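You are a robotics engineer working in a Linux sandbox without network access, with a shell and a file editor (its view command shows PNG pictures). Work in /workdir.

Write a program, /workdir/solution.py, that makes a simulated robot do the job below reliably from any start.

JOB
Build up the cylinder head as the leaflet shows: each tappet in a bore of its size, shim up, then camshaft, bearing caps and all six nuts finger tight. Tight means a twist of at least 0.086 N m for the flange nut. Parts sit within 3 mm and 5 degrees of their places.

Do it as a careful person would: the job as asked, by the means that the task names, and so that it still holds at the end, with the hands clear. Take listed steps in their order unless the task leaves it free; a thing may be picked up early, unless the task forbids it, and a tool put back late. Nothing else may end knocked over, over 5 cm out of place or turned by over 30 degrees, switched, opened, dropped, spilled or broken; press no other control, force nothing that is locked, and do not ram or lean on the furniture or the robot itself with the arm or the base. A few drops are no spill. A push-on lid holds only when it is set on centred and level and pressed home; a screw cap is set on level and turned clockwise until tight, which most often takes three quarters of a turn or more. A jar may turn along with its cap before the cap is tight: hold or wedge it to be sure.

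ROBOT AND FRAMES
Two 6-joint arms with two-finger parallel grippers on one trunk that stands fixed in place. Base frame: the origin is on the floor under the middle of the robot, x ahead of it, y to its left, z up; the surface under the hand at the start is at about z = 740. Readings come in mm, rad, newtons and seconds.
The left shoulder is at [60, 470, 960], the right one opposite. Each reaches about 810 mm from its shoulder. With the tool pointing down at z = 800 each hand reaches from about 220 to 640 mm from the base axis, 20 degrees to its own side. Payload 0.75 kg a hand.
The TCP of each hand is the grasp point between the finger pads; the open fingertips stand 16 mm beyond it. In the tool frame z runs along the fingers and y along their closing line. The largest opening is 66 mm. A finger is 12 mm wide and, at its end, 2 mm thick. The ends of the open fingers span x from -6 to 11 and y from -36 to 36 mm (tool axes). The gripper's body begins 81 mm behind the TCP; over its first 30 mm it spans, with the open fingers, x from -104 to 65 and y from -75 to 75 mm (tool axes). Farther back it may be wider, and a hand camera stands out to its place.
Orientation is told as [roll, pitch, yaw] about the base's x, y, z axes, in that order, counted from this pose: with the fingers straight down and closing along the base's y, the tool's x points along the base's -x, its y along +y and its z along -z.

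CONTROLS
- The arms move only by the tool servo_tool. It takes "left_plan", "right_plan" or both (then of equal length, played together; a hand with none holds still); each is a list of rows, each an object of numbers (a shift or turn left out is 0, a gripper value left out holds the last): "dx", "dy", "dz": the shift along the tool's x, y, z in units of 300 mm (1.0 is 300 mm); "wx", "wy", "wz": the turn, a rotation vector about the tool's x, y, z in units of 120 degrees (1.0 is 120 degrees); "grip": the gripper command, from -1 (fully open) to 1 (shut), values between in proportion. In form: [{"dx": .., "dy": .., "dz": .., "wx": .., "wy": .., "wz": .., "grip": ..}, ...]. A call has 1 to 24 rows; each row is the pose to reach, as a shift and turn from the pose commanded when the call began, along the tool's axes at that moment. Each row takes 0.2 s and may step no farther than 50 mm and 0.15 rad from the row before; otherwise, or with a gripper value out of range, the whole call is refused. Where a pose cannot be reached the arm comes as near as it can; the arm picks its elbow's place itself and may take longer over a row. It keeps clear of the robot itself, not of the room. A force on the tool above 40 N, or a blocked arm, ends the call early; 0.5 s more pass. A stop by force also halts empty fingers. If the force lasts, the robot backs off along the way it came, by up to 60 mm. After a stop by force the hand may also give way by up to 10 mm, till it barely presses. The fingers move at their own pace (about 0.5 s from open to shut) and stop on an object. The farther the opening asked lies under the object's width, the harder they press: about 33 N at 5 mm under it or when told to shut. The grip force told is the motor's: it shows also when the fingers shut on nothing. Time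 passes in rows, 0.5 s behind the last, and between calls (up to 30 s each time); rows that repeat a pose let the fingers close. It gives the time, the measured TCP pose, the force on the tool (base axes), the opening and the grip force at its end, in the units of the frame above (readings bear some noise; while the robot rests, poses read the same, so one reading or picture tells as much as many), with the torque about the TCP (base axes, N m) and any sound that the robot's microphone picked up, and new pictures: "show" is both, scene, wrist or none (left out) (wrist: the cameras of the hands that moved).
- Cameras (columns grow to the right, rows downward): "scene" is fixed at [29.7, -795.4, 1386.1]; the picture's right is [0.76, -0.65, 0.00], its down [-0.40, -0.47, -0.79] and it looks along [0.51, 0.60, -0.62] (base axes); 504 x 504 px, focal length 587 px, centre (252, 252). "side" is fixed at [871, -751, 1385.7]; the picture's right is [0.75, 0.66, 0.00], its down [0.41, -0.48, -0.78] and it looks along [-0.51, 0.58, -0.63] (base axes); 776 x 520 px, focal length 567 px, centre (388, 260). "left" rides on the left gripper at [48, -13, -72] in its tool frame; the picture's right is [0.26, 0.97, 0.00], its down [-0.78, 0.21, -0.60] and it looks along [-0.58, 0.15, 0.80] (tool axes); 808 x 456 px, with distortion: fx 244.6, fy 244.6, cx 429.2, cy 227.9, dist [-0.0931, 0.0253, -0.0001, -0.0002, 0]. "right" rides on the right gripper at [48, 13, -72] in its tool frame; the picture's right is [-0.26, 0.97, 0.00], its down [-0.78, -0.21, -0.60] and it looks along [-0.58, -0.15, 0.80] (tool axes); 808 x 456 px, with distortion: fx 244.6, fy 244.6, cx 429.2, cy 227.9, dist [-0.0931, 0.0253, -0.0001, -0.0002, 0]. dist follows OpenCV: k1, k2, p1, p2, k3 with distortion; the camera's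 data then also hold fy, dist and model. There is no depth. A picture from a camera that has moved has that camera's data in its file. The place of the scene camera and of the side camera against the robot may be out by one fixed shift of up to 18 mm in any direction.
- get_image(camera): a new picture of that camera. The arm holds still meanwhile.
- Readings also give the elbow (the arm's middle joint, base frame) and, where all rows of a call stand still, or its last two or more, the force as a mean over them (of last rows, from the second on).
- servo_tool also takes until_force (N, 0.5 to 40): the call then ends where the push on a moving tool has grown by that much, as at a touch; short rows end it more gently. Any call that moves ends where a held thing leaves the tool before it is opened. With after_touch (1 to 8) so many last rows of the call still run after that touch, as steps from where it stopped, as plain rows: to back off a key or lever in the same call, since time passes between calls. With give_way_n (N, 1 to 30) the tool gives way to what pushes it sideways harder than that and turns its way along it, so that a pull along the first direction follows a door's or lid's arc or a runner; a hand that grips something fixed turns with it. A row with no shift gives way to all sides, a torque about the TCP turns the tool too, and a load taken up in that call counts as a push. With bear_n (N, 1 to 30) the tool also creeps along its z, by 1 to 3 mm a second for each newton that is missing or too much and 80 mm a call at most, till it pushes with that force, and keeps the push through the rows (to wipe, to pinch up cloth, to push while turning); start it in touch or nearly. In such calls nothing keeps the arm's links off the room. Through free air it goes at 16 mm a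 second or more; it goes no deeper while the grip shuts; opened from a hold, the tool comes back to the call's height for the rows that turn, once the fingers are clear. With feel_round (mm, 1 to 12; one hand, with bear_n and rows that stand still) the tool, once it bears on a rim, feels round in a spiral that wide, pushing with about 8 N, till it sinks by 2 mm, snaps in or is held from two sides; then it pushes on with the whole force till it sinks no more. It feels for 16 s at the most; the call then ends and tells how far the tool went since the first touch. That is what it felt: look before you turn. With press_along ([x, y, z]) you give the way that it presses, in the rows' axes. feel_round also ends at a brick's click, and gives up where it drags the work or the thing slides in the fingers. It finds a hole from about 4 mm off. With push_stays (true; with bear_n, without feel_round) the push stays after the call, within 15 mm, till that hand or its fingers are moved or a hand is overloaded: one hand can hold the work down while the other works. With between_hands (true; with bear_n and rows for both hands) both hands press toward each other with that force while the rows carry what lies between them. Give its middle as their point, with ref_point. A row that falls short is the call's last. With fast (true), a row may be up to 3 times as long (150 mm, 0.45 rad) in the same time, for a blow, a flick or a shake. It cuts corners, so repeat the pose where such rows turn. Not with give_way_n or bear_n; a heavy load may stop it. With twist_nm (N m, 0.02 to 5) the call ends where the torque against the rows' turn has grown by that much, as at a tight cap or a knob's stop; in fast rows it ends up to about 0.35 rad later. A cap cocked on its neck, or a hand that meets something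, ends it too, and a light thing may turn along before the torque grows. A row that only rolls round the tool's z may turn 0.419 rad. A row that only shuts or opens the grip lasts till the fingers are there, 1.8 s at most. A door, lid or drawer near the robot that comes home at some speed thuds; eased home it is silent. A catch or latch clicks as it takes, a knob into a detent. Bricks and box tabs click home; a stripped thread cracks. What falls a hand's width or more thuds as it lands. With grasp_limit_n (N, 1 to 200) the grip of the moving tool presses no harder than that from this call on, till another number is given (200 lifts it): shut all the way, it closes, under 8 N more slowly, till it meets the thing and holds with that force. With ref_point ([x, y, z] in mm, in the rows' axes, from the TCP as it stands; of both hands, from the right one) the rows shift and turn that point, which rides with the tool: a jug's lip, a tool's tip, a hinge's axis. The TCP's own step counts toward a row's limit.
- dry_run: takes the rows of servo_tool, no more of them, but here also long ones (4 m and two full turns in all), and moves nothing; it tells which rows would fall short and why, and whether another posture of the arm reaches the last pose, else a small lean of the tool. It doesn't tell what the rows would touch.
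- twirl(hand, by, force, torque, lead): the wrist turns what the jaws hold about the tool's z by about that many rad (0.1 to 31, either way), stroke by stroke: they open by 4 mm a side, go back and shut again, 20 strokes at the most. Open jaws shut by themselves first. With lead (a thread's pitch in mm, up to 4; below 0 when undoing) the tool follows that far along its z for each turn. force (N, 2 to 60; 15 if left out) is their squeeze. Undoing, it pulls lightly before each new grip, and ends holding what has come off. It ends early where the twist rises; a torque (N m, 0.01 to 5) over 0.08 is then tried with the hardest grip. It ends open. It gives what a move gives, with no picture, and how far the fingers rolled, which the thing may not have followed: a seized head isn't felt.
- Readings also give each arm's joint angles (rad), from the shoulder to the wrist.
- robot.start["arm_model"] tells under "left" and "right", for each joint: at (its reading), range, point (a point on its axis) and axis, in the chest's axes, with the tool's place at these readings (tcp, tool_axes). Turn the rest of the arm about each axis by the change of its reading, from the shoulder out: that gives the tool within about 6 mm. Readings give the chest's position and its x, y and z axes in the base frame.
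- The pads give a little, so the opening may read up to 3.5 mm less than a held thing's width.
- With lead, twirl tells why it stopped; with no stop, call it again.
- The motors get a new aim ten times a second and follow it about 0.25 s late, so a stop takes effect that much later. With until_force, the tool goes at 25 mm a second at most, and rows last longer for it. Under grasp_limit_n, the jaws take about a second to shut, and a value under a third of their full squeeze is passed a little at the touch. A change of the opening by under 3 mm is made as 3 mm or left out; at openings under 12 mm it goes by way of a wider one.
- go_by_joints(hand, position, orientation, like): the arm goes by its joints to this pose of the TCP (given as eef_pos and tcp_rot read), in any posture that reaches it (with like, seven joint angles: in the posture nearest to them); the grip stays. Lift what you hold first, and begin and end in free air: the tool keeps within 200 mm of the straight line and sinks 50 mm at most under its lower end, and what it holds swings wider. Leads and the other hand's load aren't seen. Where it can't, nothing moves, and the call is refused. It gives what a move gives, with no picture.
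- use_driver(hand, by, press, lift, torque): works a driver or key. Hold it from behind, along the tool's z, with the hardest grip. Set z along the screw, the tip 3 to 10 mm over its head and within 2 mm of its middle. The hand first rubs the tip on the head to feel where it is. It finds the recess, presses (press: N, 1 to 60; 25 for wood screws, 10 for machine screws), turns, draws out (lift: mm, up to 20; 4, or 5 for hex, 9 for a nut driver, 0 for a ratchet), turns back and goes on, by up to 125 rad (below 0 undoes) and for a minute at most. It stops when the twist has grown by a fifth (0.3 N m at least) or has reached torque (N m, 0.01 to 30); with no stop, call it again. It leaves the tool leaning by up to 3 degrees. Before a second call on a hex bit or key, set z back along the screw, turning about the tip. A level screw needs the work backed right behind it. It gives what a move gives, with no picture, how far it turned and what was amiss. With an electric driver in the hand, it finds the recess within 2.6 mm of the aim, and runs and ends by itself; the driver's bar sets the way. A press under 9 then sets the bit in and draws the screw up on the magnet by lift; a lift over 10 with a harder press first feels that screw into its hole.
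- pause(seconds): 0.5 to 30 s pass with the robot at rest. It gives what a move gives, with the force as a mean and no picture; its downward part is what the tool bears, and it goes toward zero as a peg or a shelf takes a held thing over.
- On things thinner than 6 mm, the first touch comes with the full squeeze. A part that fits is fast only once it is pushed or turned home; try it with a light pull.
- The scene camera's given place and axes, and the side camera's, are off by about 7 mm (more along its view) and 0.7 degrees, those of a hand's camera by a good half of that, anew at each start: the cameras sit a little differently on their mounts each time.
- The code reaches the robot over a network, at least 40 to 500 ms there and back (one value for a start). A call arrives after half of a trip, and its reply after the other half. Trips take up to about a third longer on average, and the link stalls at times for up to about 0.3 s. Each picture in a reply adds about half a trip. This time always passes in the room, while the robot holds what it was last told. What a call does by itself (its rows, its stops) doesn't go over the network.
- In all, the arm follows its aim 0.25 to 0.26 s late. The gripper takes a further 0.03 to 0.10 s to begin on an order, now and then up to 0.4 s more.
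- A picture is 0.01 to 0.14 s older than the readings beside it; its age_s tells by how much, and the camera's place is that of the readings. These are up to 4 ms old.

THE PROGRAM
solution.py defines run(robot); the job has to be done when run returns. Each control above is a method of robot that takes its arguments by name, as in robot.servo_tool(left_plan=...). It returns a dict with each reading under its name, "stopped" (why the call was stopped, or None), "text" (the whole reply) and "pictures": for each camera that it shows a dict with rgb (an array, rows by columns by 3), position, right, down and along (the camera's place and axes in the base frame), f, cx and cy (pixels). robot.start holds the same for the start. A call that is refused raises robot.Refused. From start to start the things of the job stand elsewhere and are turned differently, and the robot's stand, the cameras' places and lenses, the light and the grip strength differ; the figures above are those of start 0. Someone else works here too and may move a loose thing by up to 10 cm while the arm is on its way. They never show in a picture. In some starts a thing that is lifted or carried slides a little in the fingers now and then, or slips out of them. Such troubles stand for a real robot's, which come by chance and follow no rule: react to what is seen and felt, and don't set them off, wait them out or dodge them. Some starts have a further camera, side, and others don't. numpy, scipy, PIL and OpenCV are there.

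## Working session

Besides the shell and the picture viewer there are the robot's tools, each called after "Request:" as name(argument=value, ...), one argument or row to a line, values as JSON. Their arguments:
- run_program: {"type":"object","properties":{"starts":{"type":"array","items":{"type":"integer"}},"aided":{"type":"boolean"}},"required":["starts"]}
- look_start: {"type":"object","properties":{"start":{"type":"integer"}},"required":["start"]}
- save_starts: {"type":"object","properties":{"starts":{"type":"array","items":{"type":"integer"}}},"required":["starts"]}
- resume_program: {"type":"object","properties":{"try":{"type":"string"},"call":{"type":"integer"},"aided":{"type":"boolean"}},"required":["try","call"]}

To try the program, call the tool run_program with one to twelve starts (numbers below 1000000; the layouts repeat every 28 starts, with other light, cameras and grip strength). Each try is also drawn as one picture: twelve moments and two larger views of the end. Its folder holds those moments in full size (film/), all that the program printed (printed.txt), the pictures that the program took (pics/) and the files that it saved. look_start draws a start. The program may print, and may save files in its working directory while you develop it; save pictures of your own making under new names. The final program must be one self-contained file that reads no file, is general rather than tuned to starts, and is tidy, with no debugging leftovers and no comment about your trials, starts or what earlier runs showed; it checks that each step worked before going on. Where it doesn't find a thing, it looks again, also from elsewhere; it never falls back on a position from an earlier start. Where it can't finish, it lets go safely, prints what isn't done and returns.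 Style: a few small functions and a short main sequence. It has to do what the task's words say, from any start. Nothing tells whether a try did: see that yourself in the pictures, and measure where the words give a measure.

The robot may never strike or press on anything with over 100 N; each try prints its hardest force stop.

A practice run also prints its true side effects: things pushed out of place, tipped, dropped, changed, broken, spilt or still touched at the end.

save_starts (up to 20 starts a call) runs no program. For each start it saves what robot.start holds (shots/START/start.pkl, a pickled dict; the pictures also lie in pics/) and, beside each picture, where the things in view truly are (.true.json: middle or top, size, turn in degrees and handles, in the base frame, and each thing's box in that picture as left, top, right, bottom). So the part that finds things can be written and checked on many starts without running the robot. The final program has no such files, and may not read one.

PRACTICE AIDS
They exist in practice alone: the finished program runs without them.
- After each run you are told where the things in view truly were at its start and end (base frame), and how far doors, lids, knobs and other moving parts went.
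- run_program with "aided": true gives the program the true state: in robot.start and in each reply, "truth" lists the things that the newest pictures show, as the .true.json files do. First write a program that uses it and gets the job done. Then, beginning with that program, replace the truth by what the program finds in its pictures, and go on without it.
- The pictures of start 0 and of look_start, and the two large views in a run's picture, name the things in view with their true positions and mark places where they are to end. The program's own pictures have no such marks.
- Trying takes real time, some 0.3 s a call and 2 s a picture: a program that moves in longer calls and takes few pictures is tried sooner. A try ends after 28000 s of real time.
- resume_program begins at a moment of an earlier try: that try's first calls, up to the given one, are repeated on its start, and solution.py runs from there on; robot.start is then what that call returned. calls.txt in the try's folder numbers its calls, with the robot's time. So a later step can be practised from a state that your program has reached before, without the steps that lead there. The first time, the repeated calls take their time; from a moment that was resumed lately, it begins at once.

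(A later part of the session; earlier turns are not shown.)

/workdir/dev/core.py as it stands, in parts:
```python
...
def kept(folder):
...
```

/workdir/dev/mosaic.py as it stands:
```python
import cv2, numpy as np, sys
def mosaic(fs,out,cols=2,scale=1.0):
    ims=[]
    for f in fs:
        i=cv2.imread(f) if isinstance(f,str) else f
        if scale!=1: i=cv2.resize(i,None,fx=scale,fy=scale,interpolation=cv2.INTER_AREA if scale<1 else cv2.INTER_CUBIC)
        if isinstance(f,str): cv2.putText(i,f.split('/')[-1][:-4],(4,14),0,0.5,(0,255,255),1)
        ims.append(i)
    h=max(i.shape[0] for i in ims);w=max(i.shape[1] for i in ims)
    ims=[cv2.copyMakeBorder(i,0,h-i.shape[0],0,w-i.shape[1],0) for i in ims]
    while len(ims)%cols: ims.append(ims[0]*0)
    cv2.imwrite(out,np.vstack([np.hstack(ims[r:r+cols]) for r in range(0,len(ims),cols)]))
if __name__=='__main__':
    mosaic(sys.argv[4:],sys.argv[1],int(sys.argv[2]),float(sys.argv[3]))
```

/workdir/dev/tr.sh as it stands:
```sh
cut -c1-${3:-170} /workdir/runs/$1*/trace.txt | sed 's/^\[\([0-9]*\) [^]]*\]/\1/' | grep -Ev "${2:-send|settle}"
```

```bash
cd /workdir; sh dev/tr.sh 019 "send|settle" 400 | tr -s ' '
```

```text
293 TRUTH flange nut [427.0, -252.0, 876.0] -91.0 0 [870.0, 882.0]
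295 back off [-1.42 1.63 0.88] az 0.33 w 26.3 e [ -2. 3. 0. -11. 0. 9.] M [-0.08, -0.03, -0.11] F [0.7, 1.4, 3.0]
297 turned 0 off [-0.35 0.23 0.08] az -0.21 w 12.2 e [ -2. -0. -19. 2. 7. 1.] M [0.12, -0.04, 0.11] F [-4.1, -5.3, 1.7]
299 TRUTH flange nut [427.0, -252.0, 876.0] -151.0 0 [870.0, 882.0]
300 back off [-0.55 1.64 3.43] az 0.32 w 24.1 e [ -5. -35. -0. -1. -4. -8.] M [-0.02, -0.02, -0.09] F [3.4, 4.2, -3.7]
302 turned 1 off [ 0.09 -0.41 3.02] az -0.28 w 12.2 e [ -1. 4. -17. 3. 1. 5.] M [0.08, -0.02, 0.05] F [-6.0, -6.7, 4.7]
304 back off [-0.34 1.3 3.64] az -0.09 w 24.1 e [ -6. -36. 4. -12. -9. -3.] M [-0.06, 0.03, -0.13] F [3.9, 4.6, -2.1]
306 turned 2 off [ 0.22 -0.6 3.32] az 0.15 w 12.2 e [ -1. 10. -23. 4. 9. 8.] M [-0.06, -0.07, 0.13] F [-6.4, -6.7, 5.0]
310 turned 3 off [-0.07 -0.02 2.92] az -0.12 w 12.2 e [ -2. 7. -20. 3. 6. 3.] M [0.02, -0.14, 0.09] F [-6.0, -6.6, 4.0]
314 turned 4 off [-0.09 -0.28 3.14] az -0.05 w 12.2 e [ -2. 6. -19. 4. 3. 6.] M [-0.02, 0.03, 0.12] F [-5.6, -6.6, 5.0]
318 turned 5 off [ 0.11 -0.23 3.16] az -0.09 w 12.2 e [ -3. 4. -17. 5. 1. 6.] M [0.03, -0.08, 0.09] F [-6.6, -6.5, 4.0]
320 TRUTH flange nut [427.0, -252.0, 875.0] -91.0 0 [869.0, 881.0]
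323 turned 6 off [-0.01 -0.3 2.65] az -0.09 w 12.2 e [ -2. 5. -19. 4. 3. 6.] M [0.01, -0.07, 0.07] F [-7.3, -7.1, 5.7]
327 turned 7 off [ 0.05 -0.31 2.97] az -0.29 w 12.2 e [ -3. 4. -18. 5. 1. 0.] M [0.03, -0.03, 0.1] F [-5.4, -6.9, 4.2]
331 turned 8 off [ 0.01 -0.28 3.17] az -0.2 w 12.2 e [ -2. 6. -18. 4. 2. 4.] M [0.06, -0.07, 0.08] F [-6.3, -7.2, 4.9]
335 turned 9 off [ 0.39 -1.15 3.59] az -0.32 w 12.2 e [ -0. 5. -17. 4. -1. 6.] M [-0.02, 0.05, 0.07] F [-7.6, -8.0, 5.9]
339 turned 10 off [ 0.07 -0.73 3.31] az 0.03 w 12.2 e [ -3. 7. -22. 8. 4. 3.] M [-0.03, -0.08, 0.09] F [-5.6, -7.3, 4.4]
341 TRUTH flange nut [427.0, -252.0, 874.0] -31.0 0 [868.0, 880.0]
344 turned 11 off [-0.13 -0.06 3.38] az -0.17 w 12.2 e [ -2. 6. -18. 1. 2. 7.] M [0.01, -0.1, 0.09] F [-7.2, -6.8, 4.5]
348 turned 12 off [-0.1 0.27 3.39] az -0.08 w 12.2 e [ -3. 7. -18. 2. 4. 6.] M [0.02, 0.01, 0.09] F [-6.3, -6.5, 6.6]
352 turned 13 off [ 0.44 -0.78 2.93] az -0.37 w 12.2 e [ -2. 2. -16. 6. -1. 1.] M [0.0, -0.03, 0.1] F [-7.1, -6.0, 5.5]
356 turned 14 off [ 0.32 -0.52 3.03] az -0.12 w 12.2 e [ -2. 5. -18. 6. 2. 4.] M [0.03, -0.1, 0.1] F [-7.2, -6.9, 5.2]
360 turned 15 off [ 0.23 -0.7 3.44] az -0.01 w 12.2 e [ -2. 7. -21. 6. 3. 6.] M [0.02, -0.08, 0.1] F [-5.6, -6.3, 4.4]
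362 TRUTH flange nut [427.0, -252.0, 873.0] 30.0 0 [867.0, 879.0]
365 turned 16 off [ 0.23 -0.56 3.35] az -0.24 w 12.2 e [ -2. 4. -17. 6. -1. 3.] M [0.01, -0.09, 0.08] F [-7.3, -6.9, 5.0]
369 turned 17 off [ 0.13 -0.54 2.86] az 0.07 w 12.2 e [ -3. 5. -21. 8. 3. 5.] M [0.05, -0.03, 0.1] F [-7.3, -6.6, 5.2]
373 turned 18 off [-0.26 0.01 3.16] az -0.04 w 12.2 e [ -4. 6. -20. 6. 3. 3.] M [0.03, -0.14, 0.09] F [-8.6, -6.1, 6.2]
377 turned 19 off [ 0.34 -0.73 2.96] az 0.11 w 12.2 e [ -2. 8. -24. 7. 9. 4.] M [-0.1, -0.07, 0.08] F [-7.7, -6.3, 4.9]
381 turned 20 off [ 0.27 -0.51 3.37] az 0.08 w 12.2 e [ -2. 9. -24. 7. 8. 3.] M [-0.04, -0.01, 0.09] F [-6.9, -6.6, 4.1]
383 TRUTH flange nut [427.0, -252.0, 872.0] 90.0 0 [866.0, 878.0]
384 SAVED s20 384
386 turned 21 off [ 0.48 -1.2 3.17] az -0.22 w 12.2 e [ 0. 6. -19. 4. 3. 6.] M [0.05, -0.05, 0.07] F [-7.0, -7.0, 4.6]
390 turned 22 off [ 0.34 -0.69 2.99] az -0.12 w 12.2 e [ -2. 6. -21. 7. 4. 2.] M [-0.06, -0.01, 0.13] F [-6.3, -6.6, 4.6]
394 turned 23 off [ 0.16 -0.23 4.01] az -0.17 w 12.2 e [ -3. 6. -18. 7. -0. 2.] M [-0.05, 0.05, 0.07] F [-8.1, -5.7, 6.3]
398 turned 24 off [ 0.43 -0.48 3.41] az -0.37 w 12.2 e [ -2. 2. -15. 6. -3. 2.] M [0.03, 0.0, 0.07] F [-8.3, -8.0, 6.0]
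402 turned 25 off [ 0.34 -0.94 4.02] az -0.08 w 12.2 e [ -2. 7. -20. 8. 1. 5.] M [0.07, -0.02, 0.09] F [-6.9, -7.5, 6.4]
404 TRUTH flange nut [427.0, -252.0, 871.0] 149.0 0 [865.0, 877.0]
407 turned 26 off [ 0.4 -0.82 3.1 ] az -0.17 w 12.2 e [ -0. 8. -21. 3. 6. 4.] M [-0.05, -0.05, 0.09] F [-7.5, -6.6, 5.8]
411 turned 27 off [ 0.09 -0.48 3.14] az 0.08 w 12.2 e [ -4. 7. -24. 10. 6. 1.] M [-0.09, -0.05, 0.1] F [-7.4, -6.5, 4.7]
415 turned 28 off [ 0.27 -0.74 3.13] az -0.34 w 12.2 e [ -1. 4. -16. 4. -1. 4.] M [0.03, -0.05, 0.11] F [-7.4, -7.0, 5.4]
417 SAVED s28 417
417 back off [0.16 0.88 4.28] az 0.16 w 24.1 e [ -3. -33. 2. -8. -6. 0.] M [-0.05, 0.0, -0.1] F [3.7, 5.3, -3.4]
418 shut off [-0.36 -0.45 4.17] az 0.4 w 12.2 e [ -1. -30. -3. -3. -3. 1.] M [-0.07, -0.13, -0.01] F [4.0, 4.1, 0.6]
419 turned 29 off [ 0.37 -0.59 3.85] az -0.22 w 12.2 e [ -2. 7. -20. 7. 2. 0.] M [-0.01, 0.03, 0.09] F [-6.7, -5.9, 4.9]
421 TRUTH flange nut [427.0, -252.0, 870.0] -91.0 0 [864.0, 876.0]
422 back off [-0.26 0.6 3.77] az 0.05 w 24.1 e [ -3. -33. -0. -4. -5. -7.] M [-0.01, 0.0, -0.1] F [3.7, 4.5, -2.2]
423 shut off [-0.57 -0.63 3.76] az 0.68 w 12.2 e [ 0. -29. -8. 9. 1. -7.] M [-0.03, -0.2, -0.08] F [7.7, 5.9, 0.1]
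424 turned 30 off [ 0.04 -0.16 3.56] az -0.14 w 12.2 e [ -4. 4. -17. 7. -1. 3.] M [0.06, 0.0, 0.06] F [-8.3, -7.0, 6.3]
426 TRUTH flange nut [427.0, -252.0, 869.0] -150.0 0 [863.0, 875.0]
427 back off [0.54 0.68 3.88] az 0.16 w 24.1 e [ -2. -35. 2. -6. -4. -2.] M [-0.06, 0.03, -0.13] F [3.4, 6.0, -3.1]
428 shut off [ 0.64 -0.33 4.08] az 0.31 w 12.2 e [ 1. -32. -0. -4. -2. 1.] M [0.05, 0.14, 0.05] F [3.2, 3.6, 0.4]
429 turned 31 off [ 0.43 -1.14 3.65] az -0.0 w 12.2 e [ -1. 10. -24. 6. 7. 5.] M [0.07, 0.01, 0.09] F [-6.1, -6.4, 4.5]
431 TRUTH flange nut [427.0, -252.0, 869.0] 150.0 0 [863.0, 875.0]
432 back off [0.53 0.36 3.78] az 0.08 w 24.1 e [ -4. -35. -2. 13. -8. -23.] M [-0.02, -0.04, -0.12] F [3.0, 4.5, -1.9]
433 shut off [ 0.28 -0.54 3.57] az 0.36 w 12.2 e [ -0. -33. -5. 14. -3. -17.] M [-0.02, -0.06, -0.04] F [4.2, 3.0, 0.1]
434 turned 32 off [ 0.45 -0.96 2.96] az -0.09 w 12.2 e [ -2. 7. -23. 8. 6. 1.] M [-0.04, -0.03, 0.1] F [-7.6, -7.3, 5.2]
436 TRUTH flange nut [427.0, -252.0, 869.0] 90.0 0 [863.0, 875.0]
437 back off [-0.07 0.28 3.89] az 0.08 w 24.1 e [ -2. -33. -0. -5. -5. -4.] M [-0.03, -0.02, -0.07] F [4.6, 5.5, -3.2]
438 shut off [-0.06 -0.48 3.68] az 0.48 w 12.2 e [ -1. -32. -4. 5. -3. -5.] M [0.02, -0.21, -0.08] F [6.9, 5.1, 0.0]
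439 turned 33 off [ 0.43 -0.53 3.58] az -0.08 w 12.2 e [ -3. 5. -19. 7. 1. 4.] M [0.02, -0.09, 0.11] F [-7.3, -6.6, 4.8]
441 TRUTH flange nut [427.0, -252.0, 869.0] 30.0 0 [863.0, 875.0]
442 back off [0.15 0.48 4. ] az 0.08 w 24.1 e [ -4. -35. 3. -11. -10. 4.] M [-0.02, 0.01, -0.16] F [4.5, 4.5, -2.5]
443 shut off [ 0.17 -0.5 3.68] az 0.37 w 12.2 e [ -1. -33. -4. 8. -5. -10.] M [0.07, 0.13, 0.04] F [3.6, 3.5, 0.0]
444 turned 34 off [ 0.15 -0.74 3.29] az -0.11 w 12.2 e [ -3. 6. -21. 8. 2. 1.] M [-0.05, -0.06, 0.07] F [-6.6, -7.4, 5.3]
446 TRUTH flange nut [427.0, -252.0, 869.0] -31.0 0 [863.0, 875.0]
447 back off [0.05 0.58 3.8 ] az -0.12 w 24.1 e [ -5. -36. 4. -12. -12. 0.] M [-0.03, -0.02, -0.16] F [3.6, 5.0, -2.0]
448 shut off [-0.09 -0.37 4.1 ] az 0.39 w 12.2 e [ -4. -33. -3. 5. -9. -6.] M [-0.04, 0.03, -0.16] F [4.7, 5.5, -0.6]
449 turned 35 off [ 0.15 -0.58 3.81] az 0.12 w 12.2 e [ -4. 6. -20. 10. 1. 5.] M [0.01, -0.06, 0.21] F [-6.9, -5.7, 5.3]
451 TRUTH flange nut [427.0, -252.0, 868.0] -89.0 0 [862.0, 874.0]
452 back off [ 0.05 -0.04 4.1 ] az 0.16 w 24.1 e [ -2. -32. -2. -0. -5. -7.] M [-0.04, -0.02, -0.12] F [3.7, 4.4, -3.7]
453 shut off [ 0.12 -0.41 4.2 ] az 0.59 w 12.2 e [ 1. -30. -5. 6. 1. -4.] M [-0.01, -0.06, -0.01] F [3.1, 3.9, 0.0]
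454 turned 36 off [ 0.95 -2.03 3.52] az -0.43 w 12.6 e [ -1. 7. -23. 12. 4. -7.] M [-0.03, -0.02, -0.01] F [-5.6, -7.6, 5.2]
456 TRUTH flange nut [427.0, -252.0, 868.0] -97.0 0 [862.0, 874.0]
457 back off [-0.23 0.49 4.21] az -0.01 w 24.5 e [ -6. -34. 1. -7. -12. -3.] M [-0.01, -0.01, -0.13] F [3.0, 3.8, -2.9]
458 shut off [-0.29 -0.45 3.8 ] az 0.25 w 12.6 e [ -1. -31. -3. -3. -3. -3.] M [-0.07, -0.02, -0.22] F [2.1, 4.7, 0.4]
459 turned 37 off [ 0.76 -1.76 3.12] az -0.17 w 12.6 e [ -1. 6. -22. 10. 3. 1.] M [0.0, 0.0, -0.04] F [-5.6, -7.0, 3.9]
461 TRUTH flange nut [427.0, -252.0, 868.0] -96.0 0 [862.0, 874.0]
462 back off [-0.29 0.18 4.2 ] az -0.01 w 24.5 e [ -6. -33. -1. 1. -13. -12.] M [-0.07, 0.03, -0.13] F [4.0, 5.2, -2.9]
463 shut off [-0.16 -0.25 3.69] az 0.23 w 12.2 e [ -2. -32. -4. 6. -5. -12.] M [-0.03, 0.02, -0.31] F [2.3, 3.7, -0.4]
464 turned 38 off [ 0.8 -1.89 2.9 ] az -0.41 w 12.2 e [ 0. 3. -18. 7. -0. 2.] M [0.01, 0.0, -0.02] F [-5.2, -7.4, 5.7]
466 TRUTH flange nut [427.0, -252.0, 868.0] -96.0 0 [862.0, 874.0]
467 back off [0.37 0.74 4.41] az 0.0 w 24.5 e [ -4. -34. 3. -7. -9. -3.] M [-0.03, 0.0, -0.11] F [4.6, 5.0, -2.3]
468 shut off [ 0.13 -0.44 3.89] az 0.23 w 12.2 e [ -0. -32. -3. 2. -4. -8.] M [-0.05, -0.11, -0.2] F [3.6, 4.5, 0.2]
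469 turned 39 off [ 1.01 -2.08 3. ] az -0.37 w 12.2 e [ 1. 4. -19. 8. 1. 2.] M [0.02, -0.02, -0.07] F [-6.6, -7.6, 5.0]
471 TRUTH flange nut [427.0, -252.0, 868.0] -96.0 0 [862.0, 874.0]
472 back off [-0.03 0.73 3.69] az 0.25 w 24.5 e [ -5. -35. -2. 8. -7. -16.] M [-0.04, -0.06, -0.13] F [4.7, 4.8, -2.6]
473 shut off [ 0.01 -0.52 3.79] az 0.33 w 12.2 e [ 1. -31. -4. 3. -1. -7.] M [-0.1, -0.13, -0.21] F [5.1, 5.3, -0.7]
474 turned 40 off [ 1.02 -1.99 2.93] az -0.35 w 12.6 e [ -1. 4. -22. 12. 2. -5.] M [0.01, 0.01, -0.02] F [-5.3, -8.1, 3.6]
476 TRUTH flange nut [427.0, -252.0, 868.0] -96.0 0 [862.0, 874.0]
477 back off [0.22 0.34 3.9 ] az -0.09 w 24.5 e [ -6. -36. 2. -0. -15. -11.] M [-0.04, 0.0, -0.13] F [3.1, 5.2, -3.4]
478 shut off [ 0.05 -0.38 3.79] az 0.28 w 12.2 e [ -2. -33. -3. 4. -5. -8.] M [-0.09, -0.09, -0.24] F [4.5, 4.5, -0.5]
479 turned 41 off [ 0.34 -1.17 3.19] az -0.28 w 12.2 e [ -1. 7. -22. 7. 5. -1.] M [0.02, -0.05, 0.04] F [-6.1, -6.4, 4.3]
481 TRUTH flange nut [427.0, -252.0, 868.0] -96.0 0 [862.0, 874.0]
```

```bash
cd /workdir/dev; ls ../runs/019_start24/pics | head -4; python3 - <<'E'
from core import *
from mosaic import mosaic
import glob
f=sorted(glob.glob('../runs/019_start24/pics/*.png'))
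V=kept('../runs/016_start24');W=kept('../runs/015_start24');U=kept('../runs/013_start24')
print([(v.info['tag'],v.info['call']) for v in V])
ims=[cv2.imread(f[1]),cv2.imread(f[-1]),V[-1].rgb[...,::-1],V[5].rgb[...,::-1]]
mosaic([i[40:400,200:700].copy() for i in ims]+[W[6].rgb[40:400,200:700,::-1].copy(),U[7].rgb[40:400,200:700,::-1].copy()],'../tmp/a.png',3,1)
E
```

```text
338_right.json
338_right.png
344_right.json
344_right.png
[('hover', 186), ('near', 188), ('at', 193), ('held', 196), ('head', 200), ('head', 202), ('head', 220), ('hover', 225), ('near', 227), ('at', 231), ('held', 234), ('head', 238), ('head', 240), ('head', 258), ('hover', 263), ('near', 265), ('at', 271), ('held', 274), ('head', 278), ('head', 280)]
```

View /workdir/tmp/a.png

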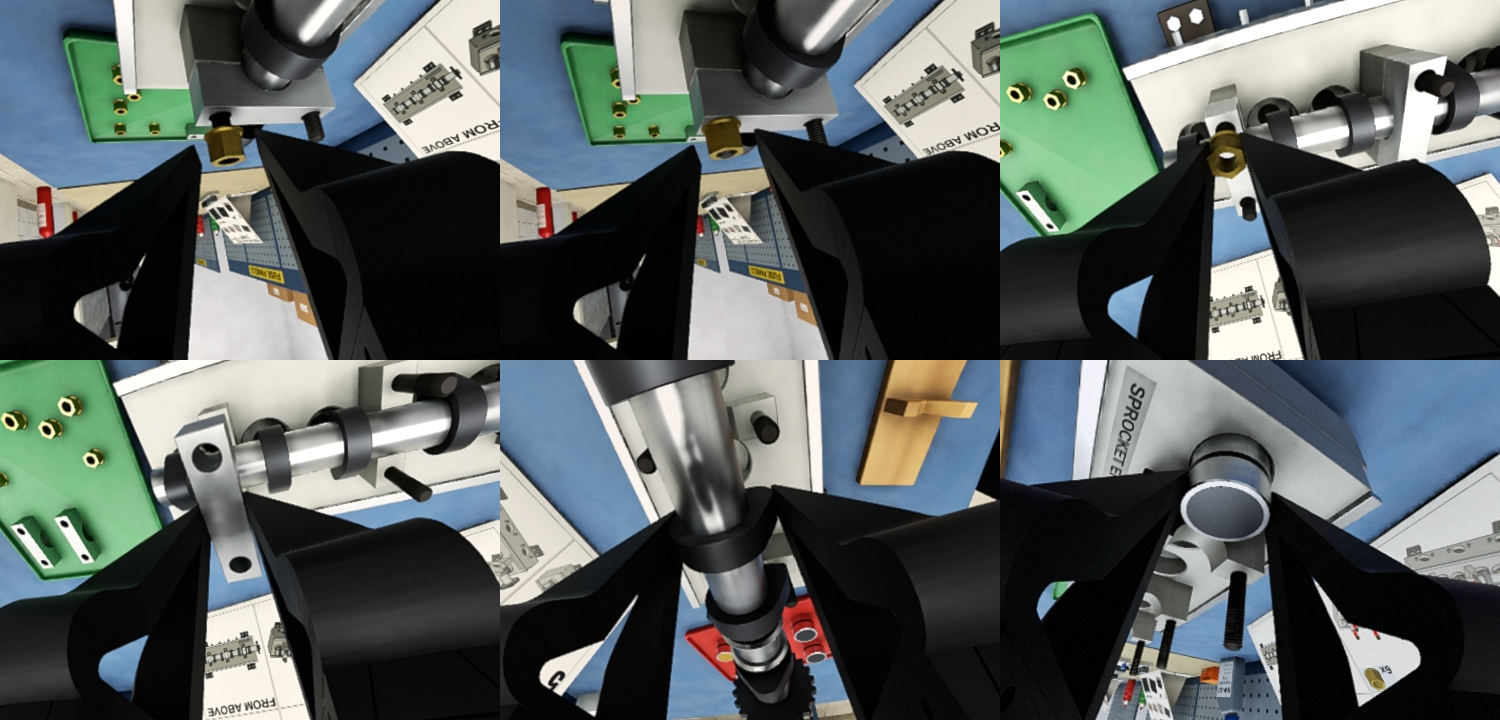

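```bash
cd /workdir && ls -la . src dev runs && wc -l src/*.py dev/*.py && cat src/1_geometry.py src/2_shapes.py
```

```text
.:
total 80
drwxr-xr-x 10 agent agent  4096 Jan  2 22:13 .
drwxr-xr-x 22 root  root   4096 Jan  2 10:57 ..
drwxr-xr-x  2 agent agent  4096 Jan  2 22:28 __pycache__
drwxr-xr-x  3 agent agent  4096 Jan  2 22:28 dev
drwxr-xr-x  2 agent agent  4096 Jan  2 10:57 pics
drwxr-xr-x 30 agent agent  4096 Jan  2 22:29 runs
drwxr-xr-x 30 agent agent  4096 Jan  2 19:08 shots
-rw-r--r--  1 agent agent 40895 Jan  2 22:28 solution.py
drwxr-xr-x  2 agent agent  4096 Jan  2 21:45 src
drwxr-xr-x  3 agent agent  4096 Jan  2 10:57 start0
drwxr-xr-x  2 agent agent  4096 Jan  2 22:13 tmp

dev:
total 180
drwxr-xr-x  3 agent agent  4096 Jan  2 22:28 .
drwxr-xr-x 10 agent agent  4096 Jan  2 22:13 ..
drwxr-xr-x  2 agent agent  4096 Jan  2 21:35 __pycache__
-rw-r--r--  1 agent agent  2196 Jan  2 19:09 base.py
-rw-r--r--  1 agent agent   558 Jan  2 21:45 build.py
-rw-r--r--  1 agent agent  2071 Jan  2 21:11 bundle.py
-rw-r--r--  1 agent agent   761 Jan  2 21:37 cal1.py
-rw-r--r--  1 agent agent  2269 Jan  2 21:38 cal2.py
-rw-r--r--  1 agent agent 37396 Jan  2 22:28 core.py
-rw-r--r--  1 agent agent  3659 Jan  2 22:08 dbg.py
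-rw-r--r--  1 agent agent  2918 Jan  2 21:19 feas.py
-rw-r--r--  1 agent agent  1496 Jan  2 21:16 fingerfit.py
-rw-r--r--  1 agent agent  1134 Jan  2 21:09 geo.py
-rw-r--r--  1 agent agent   134 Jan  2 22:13 go.sh
-rw-r--r--  1 agent agent  3465 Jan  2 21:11 headfit.py
-rw-r--r--  1 agent agent  1196 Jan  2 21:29 kin.py
-rw-r--r--  1 agent agent  2536 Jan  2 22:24 lab.py
-rw-r--r--  1 agent agent  2172 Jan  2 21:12 layouts.py
-rw-r--r--  1 agent agent  1646 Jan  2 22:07 m1.py
-rw-r--r--  1 agent agent  2211 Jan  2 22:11 m2.py
-rw-r--r--  1 agent agent  1187 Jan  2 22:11 m3.py
-rw-r--r--  1 agent agent  1713 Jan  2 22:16 m4.py
-rw-r--r--  1 agent agent   761 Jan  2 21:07 mosaic.py
-rw-r--r--  1 agent agent   113 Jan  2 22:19 tr.sh
-rw-r--r--  1 agent agent  6063 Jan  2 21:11 vis.py
-rw-r--r--  1 agent agent  1679 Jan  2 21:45 x1.py
-rw-r--r--  1 agent agent   792 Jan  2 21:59 x2.py
-rw-r--r--  1 agent agent  1236 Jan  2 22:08 x3.py
-rw-r--r--  1 agent agent  1469 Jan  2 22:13 x4.py
-rw-r--r--  1 agent agent   968 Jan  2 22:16 x5.py
-rw-r--r--  1 agent agent  1273 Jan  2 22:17 x6.py
-rw-r--r--  1 agent agent  1481 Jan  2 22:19 x7.py
-rw-r--r--  1 agent agent   962 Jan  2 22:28 x8.py
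-rw-r--r--  1 agent agent  1842 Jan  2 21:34 xarm.py
-rw-r--r--  1 agent agent   842 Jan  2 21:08 zoom.py

runs:
total 120
drwxr-xr-x 30 agent agent 4096 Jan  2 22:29 .
drwxr-xr-x 10 agent agent 4096 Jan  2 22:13 ..
drwxr-xr-x  3 agent agent 4096 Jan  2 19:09 003_start4
drwxr-xr-x  4 agent agent 4096 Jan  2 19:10 004_start0
drwxr-xr-x  4 agent agent 4096 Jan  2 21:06 005_start0
drwxr-xr-x  4 agent agent 4096 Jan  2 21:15 006_start0
drwxr-xr-x  4 agent agent 4096 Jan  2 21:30 007_start0
drwxr-xr-x  4 agent agent 4096 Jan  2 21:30 007_start1
drwxr-xr-x  4 agent agent 4096 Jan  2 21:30 007_start2
drwxr-xr-x  4 agent agent 4096 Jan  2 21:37 008_start13
drwxr-xr-x  4 agent agent 4096 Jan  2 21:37 008_start17
drwxr-xr-x  4 agent agent 4096 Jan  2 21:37 008_start19
drwxr-xr-x  4 agent agent 4096 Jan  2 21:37 008_start2
drwxr-xr-x  4 agent agent 4096 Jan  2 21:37 008_start4
drwxr-xr-x  4 agent agent 4096 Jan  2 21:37 008_start7
drwxr-xr-x  4 agent agent 4096 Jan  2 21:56 009_start17
drwxr-xr-x  4 agent agent 4096 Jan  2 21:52 009_start19
drwxr-xr-x  4 agent agent 4096 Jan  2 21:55 009_start7
drwxr-xr-x  4 agent agent 4096 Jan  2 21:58 010_start0
drwxr-xr-x  4 agent agent 4096 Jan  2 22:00 011_start0
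drwxr-xr-x  4 agent agent 4096 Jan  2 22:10 012_start0
drwxr-xr-x  4 agent agent 4096 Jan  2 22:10 012_start24
drwxr-xr-x  4 agent agent 4096 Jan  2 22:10 012_start27
drwxr-xr-x  4 agent agent 4096 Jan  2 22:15 013_start24
drwxr-xr-x  4 agent agent 4096 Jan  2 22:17 014_start24
drwxr-xr-x  4 agent agent 4096 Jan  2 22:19 015_start24
drwxr-xr-x  4 agent agent 4096 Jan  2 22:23 016_start24
drwxr-xr-x  4 agent agent 4096 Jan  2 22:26 017_start24
drwxr-xr-x  4 agent agent 4096 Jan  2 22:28 018_start24
drwxr-xr-x  4 agent agent 4096 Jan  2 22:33 019_start24

src:
total 48
drwxr-xr-x  2 agent agent  4096 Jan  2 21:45 .
drwxr-xr-x 10 agent agent  4096 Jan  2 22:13 ..
-rw-r--r--  1 agent agent  2004 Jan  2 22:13 1_geometry.py
-rw-r--r--  1 agent agent 10421 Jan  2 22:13 2_shapes.py
-rw-r--r--  1 agent agent  6904 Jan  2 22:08 3_vision.py
-rw-r--r--  1 agent agent 12176 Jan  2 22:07 4_arm.py
-rw-r--r--  1 agent agent  2231 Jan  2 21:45 5_job.py
    83 src/1_geometry.py
   217 src/2_shapes.py
   125 src/3_vision.py
   235 src/4_arm.py
    47 src/5_job.py
    48 dev/base.py
    12 dev/build.py
    30 dev/bundle.py
    16 dev/cal1.py
    34 dev/cal2.py
   762 dev/core.py
    54 dev/dbg.py
    56 dev/feas.py
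    31 dev/fingerfit.py
    21 dev/geo.py
    66 dev/headfit.py
    19 dev/kin.py
    40 dev/lab.py
    35 dev/layouts.py
    30 dev/m1.py
    40 dev/m2.py
    21 dev/m3.py
    27 dev/m4.py
    14 dev/mosaic.py
   111 dev/vis.py
    27 dev/x1.py
    14 dev/x2.py
    21 dev/x3.py
    20 dev/x4.py
    19 dev/x5.py
    19 dev/x6.py
    19 dev/x7.py
    18 dev/x8.py
    34 dev/xarm.py
    16 dev/zoom.py
  2381 total
"""Builds up the cylinder head: tappets, camshaft, bearing caps and nuts.

The hand cameras match the edges of simple models of the parts. The bolted head
serves as a gauge by which both arms learn the errors of their joints.
Lengths are in mm and angles in rad; a pose is a 4 x 4 matrix.
"""
import itertools

import cv2
import numpy as np
from scipy.spatial.transform import Rotation

X, Y, Z = np.eye(3)
DEG = np.pi / 180
DOWN = np.diag([-1.0, 1.0, -1.0, 1.0])


class Trouble(Exception):
    """A step that did not work."""


# ---------------------------------------------------------------- geometry

def length(v):
    return np.linalg.norm(v, axis=-1)


def unit(v):
    return v / (length(v)[..., None] + 1e-12)


def pose(rotation, position):
    result = np.eye(4)
    result[:3, :3], result[:3, 3] = rotation, position
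    return result


def shift(vector):
    return pose(np.eye(3), vector)


def turn(vector):
    return pose(cv2.Rodrigues(np.array(vector, float))[0], 0)


def from_six(six):
    return shift(six[3:]) @ turn(six[:3])


def to_six(frame):
    return np.r_[Rotation.from_matrix(frame[:3, :3]).as_rotvec(), frame[:3, 3]]


def inverse(frame):
    return pose(frame[:3, :3].T, -frame[:3, :3].T @ frame[:3, 3])


def carried(frame, points):
    """Where the points lie that ride with a frame, or with each of many frames."""
    origin = frame[:3, 3] if frame.ndim == 2 else frame[:, None, :3, 3]
    return np.asarray(points, float) @ np.swapaxes(frame[..., :3, :3], -1, -2) + origin


def heading(frame):
    return np.arctan2(frame[1, 0], frame[0, 0])


def lean(frame):
    return np.arccos(np.clip(frame[..., 2, 2], -1, 1))


def upright(position, yaw=0.0):
    return shift(position) @ turn(yaw * Z)


def raised(frame, height):
    return shift(height * Z) @ frame


def pointing(azimuth, tilt, skew=0.0):
    """Tool axes with the fingers down, then swung out towards the azimuth by the tilt."""
    return turn(azimuth * Z) @ turn(skew * X) @ turn(-tilt * Y) @ DOWN


# ---------------------------------------------------------------- models

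def brightness(rgb):
    return rgb @ np.float32([0.45, 0.45, 0.1])


def whiteness(rgb):
    return rgb.min(2)


def warmth(rgb):
    return rgb[..., 0]


def not_black(rgb):
    return np.minimum(rgb.max(2), 130)


class Shape:
    """The edges that a thing shows in a picture, and the solids that it is made of.

    An edge sample holds: point, tangent, way into its face, the face's normal, and
    whether that face is brighter (1), darker (-1) or either (0) than what lies beyond.
    """

    def __init__(self, colour=brightness):
        self.colour = colour
        self.edges, self.outlines, self.blocks, self.rods, self.pits = [], [], [], [], []

    def line(self, start, end, inward, normal, sign, count):
        start, end = np.array(start, float), np.array(end, float)
        for part in (np.arange(count) + 0.5) / count:
            self.edges.append(np.r_[start + part * (end - start), unit(end - start), inward, normal, sign])

    def ring(self, centre, radius, sign, count, axis=Z):
        first = np.cross(Y, axis)
        for angle in np.arange(count) * 2 * np.pi / count:
            out = first * np.cos(angle) + np.cross(axis, first) * np.sin(angle)
            self.edges.append(np.r_[centre + radius * out, np.cross(axis, out), -out, axis, sign])

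    def box(self, corner, opposite):
        low, high = np.minimum(corner, opposite), np.maximum(corner, opposite)
        self.blocks.append((np.r_[np.eye(3), -np.eye(3)], np.r_[high, -low]))

    def rod(self, start, end, radius, sign=0, counts=None):
        """A cylinder; counts tells how many samples its sides and its two ends get."""
        self.rods.append((np.array(start, float), np.array(end, float), radius))
        if counts:
            self.outlines.append((*self.rods[-1], sign, counts))

    def samples(self, eye):
        rows = [np.reshape(self.edges, (-1, 13))]
        for start, end, radius, sign, counts in self.outlines:
            axis = unit(end - start)
            along = (eye - start) @ axis
            across = eye - start - along * axis
            front = unit(across)
            side = np.cross(axis, front)
            limit = np.arccos(min(radius / (length(across) + 1e-6), 1))
            parts = (np.arange(counts[0])[:, None] + 0.5) / max(counts[0], 1)
            for way in (-1, 1):
                out = front * np.cos(limit) + way * side * np.sin(limit)
                rows.append(np.c_[start + parts * (end - start) + radius * out,
                                  np.tile(np.r_[axis, -out, front, sign], (counts[0], 1))])
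            for centre, count, inward in ((start, counts[1], axis), (end, counts[2], -axis)):
                parts = (2 * np.arange(count)[:, None] + 1) / max(count, 1) - 1
                facing = (eye - centre) @ inward < 0
                angles = np.pi + parts * (np.pi - limit) if facing else parts * limit
                out = front * np.cos(angles) + side * np.sin(angles)
                rows.append(np.c_[centre + radius * out, np.cross(axis, out), -out if facing else 0 * out + inward,
                                  np.tile(np.r_[unit(eye - centre), sign], (count, 1))])
        return np.vstack(rows)

    def hides(self, points, eye, margin=-0.3):
        """Which points the solids hide from the eye."""
        rays = eye - points + 1e-9
        hidden, sunk = np.zeros((2, len(points)), bool)
        for centre, radius in self.pits:
            rise = (centre[2] - points[:, 2]) / rays[:, 2]
            inside = (length((points - centre)[:, :2]) < radius + 0.1) & (rise > 1e-4)
            hidden |= inside & (length((points + rise[:, None] * rays - centre)[:, :2]) > radius - 1)
            sunk |= inside
        for index, (normals, limits) in enumerate(self.blocks):
            speed = rays @ normals.T
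            cross = (limits + margin - points @ normals.T) / speed
            enter, leave = np.where(speed < 0, cross, 0).max(1), np.where(speed > 0, cross, 1).min(1)
            hidden |= (leave > np.maximum(enter, 0)) & ~(sunk & (index == 0))
        for start, end, radius in self.rods:
            axis = unit(end - start)
            along, speed = (points - start) @ axis, rays @ axis
            ends = np.array([-margin - along, length(end - start) + margin - along]) / speed
            enter, leave = np.maximum(ends.min(0), 0), np.minimum(ends.max(0), 1)
            off, drift = points - start - along[:, None] * axis, rays - speed[:, None] * axis
            nearest = np.clip(-(off * drift).sum(1) / ((drift ** 2).sum(1) + 1e-9), enter, leave)
            hidden |= (leave > enter) & (length(off + nearest[:, None] * drift) < radius + margin)
        return hidden

    def distance(self, points):
        """How far each point lies from the solids."""
        gaps = [length(np.maximum(points @ normals.T - limits, 0)) for normals, limits in self.blocks]
        for start, end, radius in self.rods:
            axis = unit(end - start)
            along = (points - start) @ axis
            across = length(points - start - along[..., None] * axis) - radius
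            gaps.append(np.hypot(np.maximum(across, 0), np.maximum(np.maximum(-along, along - length(end - start)), 0)))
        return np.min(gaps, axis=0)


BENCH, TRAY_FLOOR, DECK = 740.0, 744.0, 814.0
SADDLES, STUD_SIDE, BORE_SIDE = (-92.0, 0.0, 92.0), 23.0, 26.1
SADDLE_TOP, STUD_TOP, BORE_DEPTH = 28.9, 61.3, 15.3
FINGERTIP = 16.8


def head_shape():
    """Origin in the middle of the deck, x towards the sprocket end."""
    shape = Shape()
    shape.box([-146.3, -59.6, BENCH - DECK], [146.3, 59.6, 0])
    for way in (-1, 1):
        shape.line([way * 146.3, -50, 0], [way * 146.3, 50, 0], -way * X, Z, 1, 20)
        shape.line([-146.3, way * 59.6, 4.3], [146.3, way * 59.6, 4.3], -way * Y, Z, 1, 40)
        shape.box([-146.3, way * 52.6, 0], [146.3, way * 59.6, 4.3])
        for along in (-119.1, -101.1, 101.1, 119.1):
            shape.ring(np.array([along, way * 74, -58.7]), 4.9, 1, 6)
    for saddle in SADDLES:
        for along, radius in ((saddle + BORE_SIDE, 16.9), (saddle - BORE_SIDE, 14.65)):
            shape.ring(along * X, radius, -1, 32)
            shape.ring(along * X - BORE_DEPTH * Z, 8.4, -1, 16)
            shape.pits.append((along * X, radius))
        shape.box([saddle - 8, -31.7, 0], [saddle + 8, 31.7, SADDLE_TOP - 12.2])
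        for way in (-1, 1):
            face, end, top = saddle + way * 7.75, way * 31.7, SADDLE_TOP
            shape.box([saddle - 8, way * 9.8, 0], [saddle + 8, end, top])
            shape.rod([saddle, way * STUD_SIDE, top], [saddle, way * STUD_SIDE, STUD_TOP], 3.65, -1, (8, 4, 6))
            shape.line([face, -31.7, 0], [face, 31.7, 0], Z, way * X, -1, 12)
            shape.line([saddle - 7, end, 0], [saddle + 7, end, 0], Z, way * Y, -1, 4)
            shape.line([saddle - 7, end, top], [saddle + 7, end, top], -Z, way * Y, -1, 4)
            shape.line([saddle - 7, way * 12.2, top], [saddle + 7, way * 12.2, top], way * Y, Z, 1, 4)
            for side in (-1, 1):
                shape.line([face, side * 12.2, top], [face, side * 31.7, top], -Z, way * X, -1, 5)
                shape.line([face, side * 31.7, 0], [face, side * 31.7, top], -side * Y, way * X, 0, 5)
    return shape


def finger_shape(opening):
    """Both fingers in the tool frame; each is a wedge that widens away from its tip."""
    shape = Shape(not_black)
    for way in (-1, 1):
        inner = opening / 2 + 0.15
        tip = np.array([0, way * inner, FINGERTIP])
        far, near = np.array([-0.36, way * 0.099, -1]), np.array([0.21, way * 0.412, -1])
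        shape.line(tip + 7.1 * X, tip - 0.8 * X, -Z, -Z, -1, 8)
        shape.line(tip - 1.53 * X + far, tip - 1.53 * X + 50 * far, X, X - Z, -1, 24)
        corner = tip + [7.8, way * 2.88, 0]
        shape.line(corner + near, corner + 33 * near, -X, -X - Z, -1, 24)
        normals = unit(np.array([Z, [1, 0, 0.21], [-1, 0, 0.36], [0, -way, -0.099], [0, way, 0.412]]))
        shape.blocks.append((normals, (normals * [tip, corner, tip - 1.53 * X, tip, corner]).sum(1)))
    return shape


def tappet_shape(radius, shim):
    shape = Shape(whiteness)
    shape.rod(0 * Z, 27 * Z, radius)
    shape.ring(27 * Z, radius, 1, 36)
    shape.ring(27 * Z, shim, -1, 36)
    return shape


def cap_shape():
    shape = Shape(whiteness)
    shape.box([-7.9, -31.85, 0], [7.9, 31.85, 20])
    for way in (-1, 1):
        shape.line([way * 7.9, -31, 20], [way * 7.9, 31, 20], -way * X, Z, 1, 20)
        shape.line([-7, way * 31.85, 20], [7, way * 31.85, 20], -way * Y, Z, 1, 8)
        shape.ring(np.array([0, way * STUD_SIDE, 20]), 4.45, -1, 16)
    return shape


def nut_shape():
    shape = Shape(warmth)
    shape.rod(0 * Z, 12 * Z, 6.6)
    shape.ring(12 * Z, 4.08, -1, 30)
    for side in range(6):
        out, along = turn(side * 60 * DEG * Z)[:3, :2].T
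        shape.line(6.66 * out - 3.2 * along + 12 * Z, 6.66 * out + 3.2 * along + 12 * Z, -out, Z, 1, 5)
    return shape


def camshaft_shape():
    """Origin in the middle journal, x towards the sprocket."""
    shape = Shape()
    shape.rod(-133.3 * X, 173.7 * X, 12, 0, (60, 6, 0))
    for saddle in SADDLES:
        for lobe in (saddle - BORE_SIDE, saddle + BORE_SIDE):
            shape.rod((lobe - 6) * X, (lobe + 6) * X, 15.5, -1, (4, 10, 10))
    for collar in (81, 103):
        shape.rod((collar - 1.5) * X, (collar + 1.5) * X, 15.5)
    shape.rod(157.7 * X, 167 * X, 28, -1, (2, 20, 20))
    return shape


def gripper_points(closed, opening):
    """Points on the skin of the hand, with the fingers anywhere between the two openings."""
    points = []
    for back in (0, 2, 5, 9, 14, 20, 26, 33, 40, 47, 54, 61, 70, 80):
        thin = -1.5 - 0.36 * min(back, 60), 7.8 + 0.21 * min(back, 60) + 8 * (48 < back < 70)
        wide = closed / 2 + 0.1 * back, opening / 2 + 2.3 + 0.41 * min(back, 48)
        points += itertools.product(np.linspace(*thin, 3 + back // 20), [*wide, *np.negative(wide)], [FINGERTIP - back])
    points += itertools.product((-22, 25), np.linspace(-77, 77, 11), (-81, -100))
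    points += itertools.product((-30, 30), (-35, 35), (-130, -165, -200))
    bumps = (47, -80), (57, -70), (66, -80), (57, -90), (35, -80), (-50, -112), (-75, -102), (-104, -90), (-115, -115)
    return np.array(points + [(x, y, z) for x, z in bumps for y in (-24, -8, 8, 24)])


HEAD = head_shape()
```

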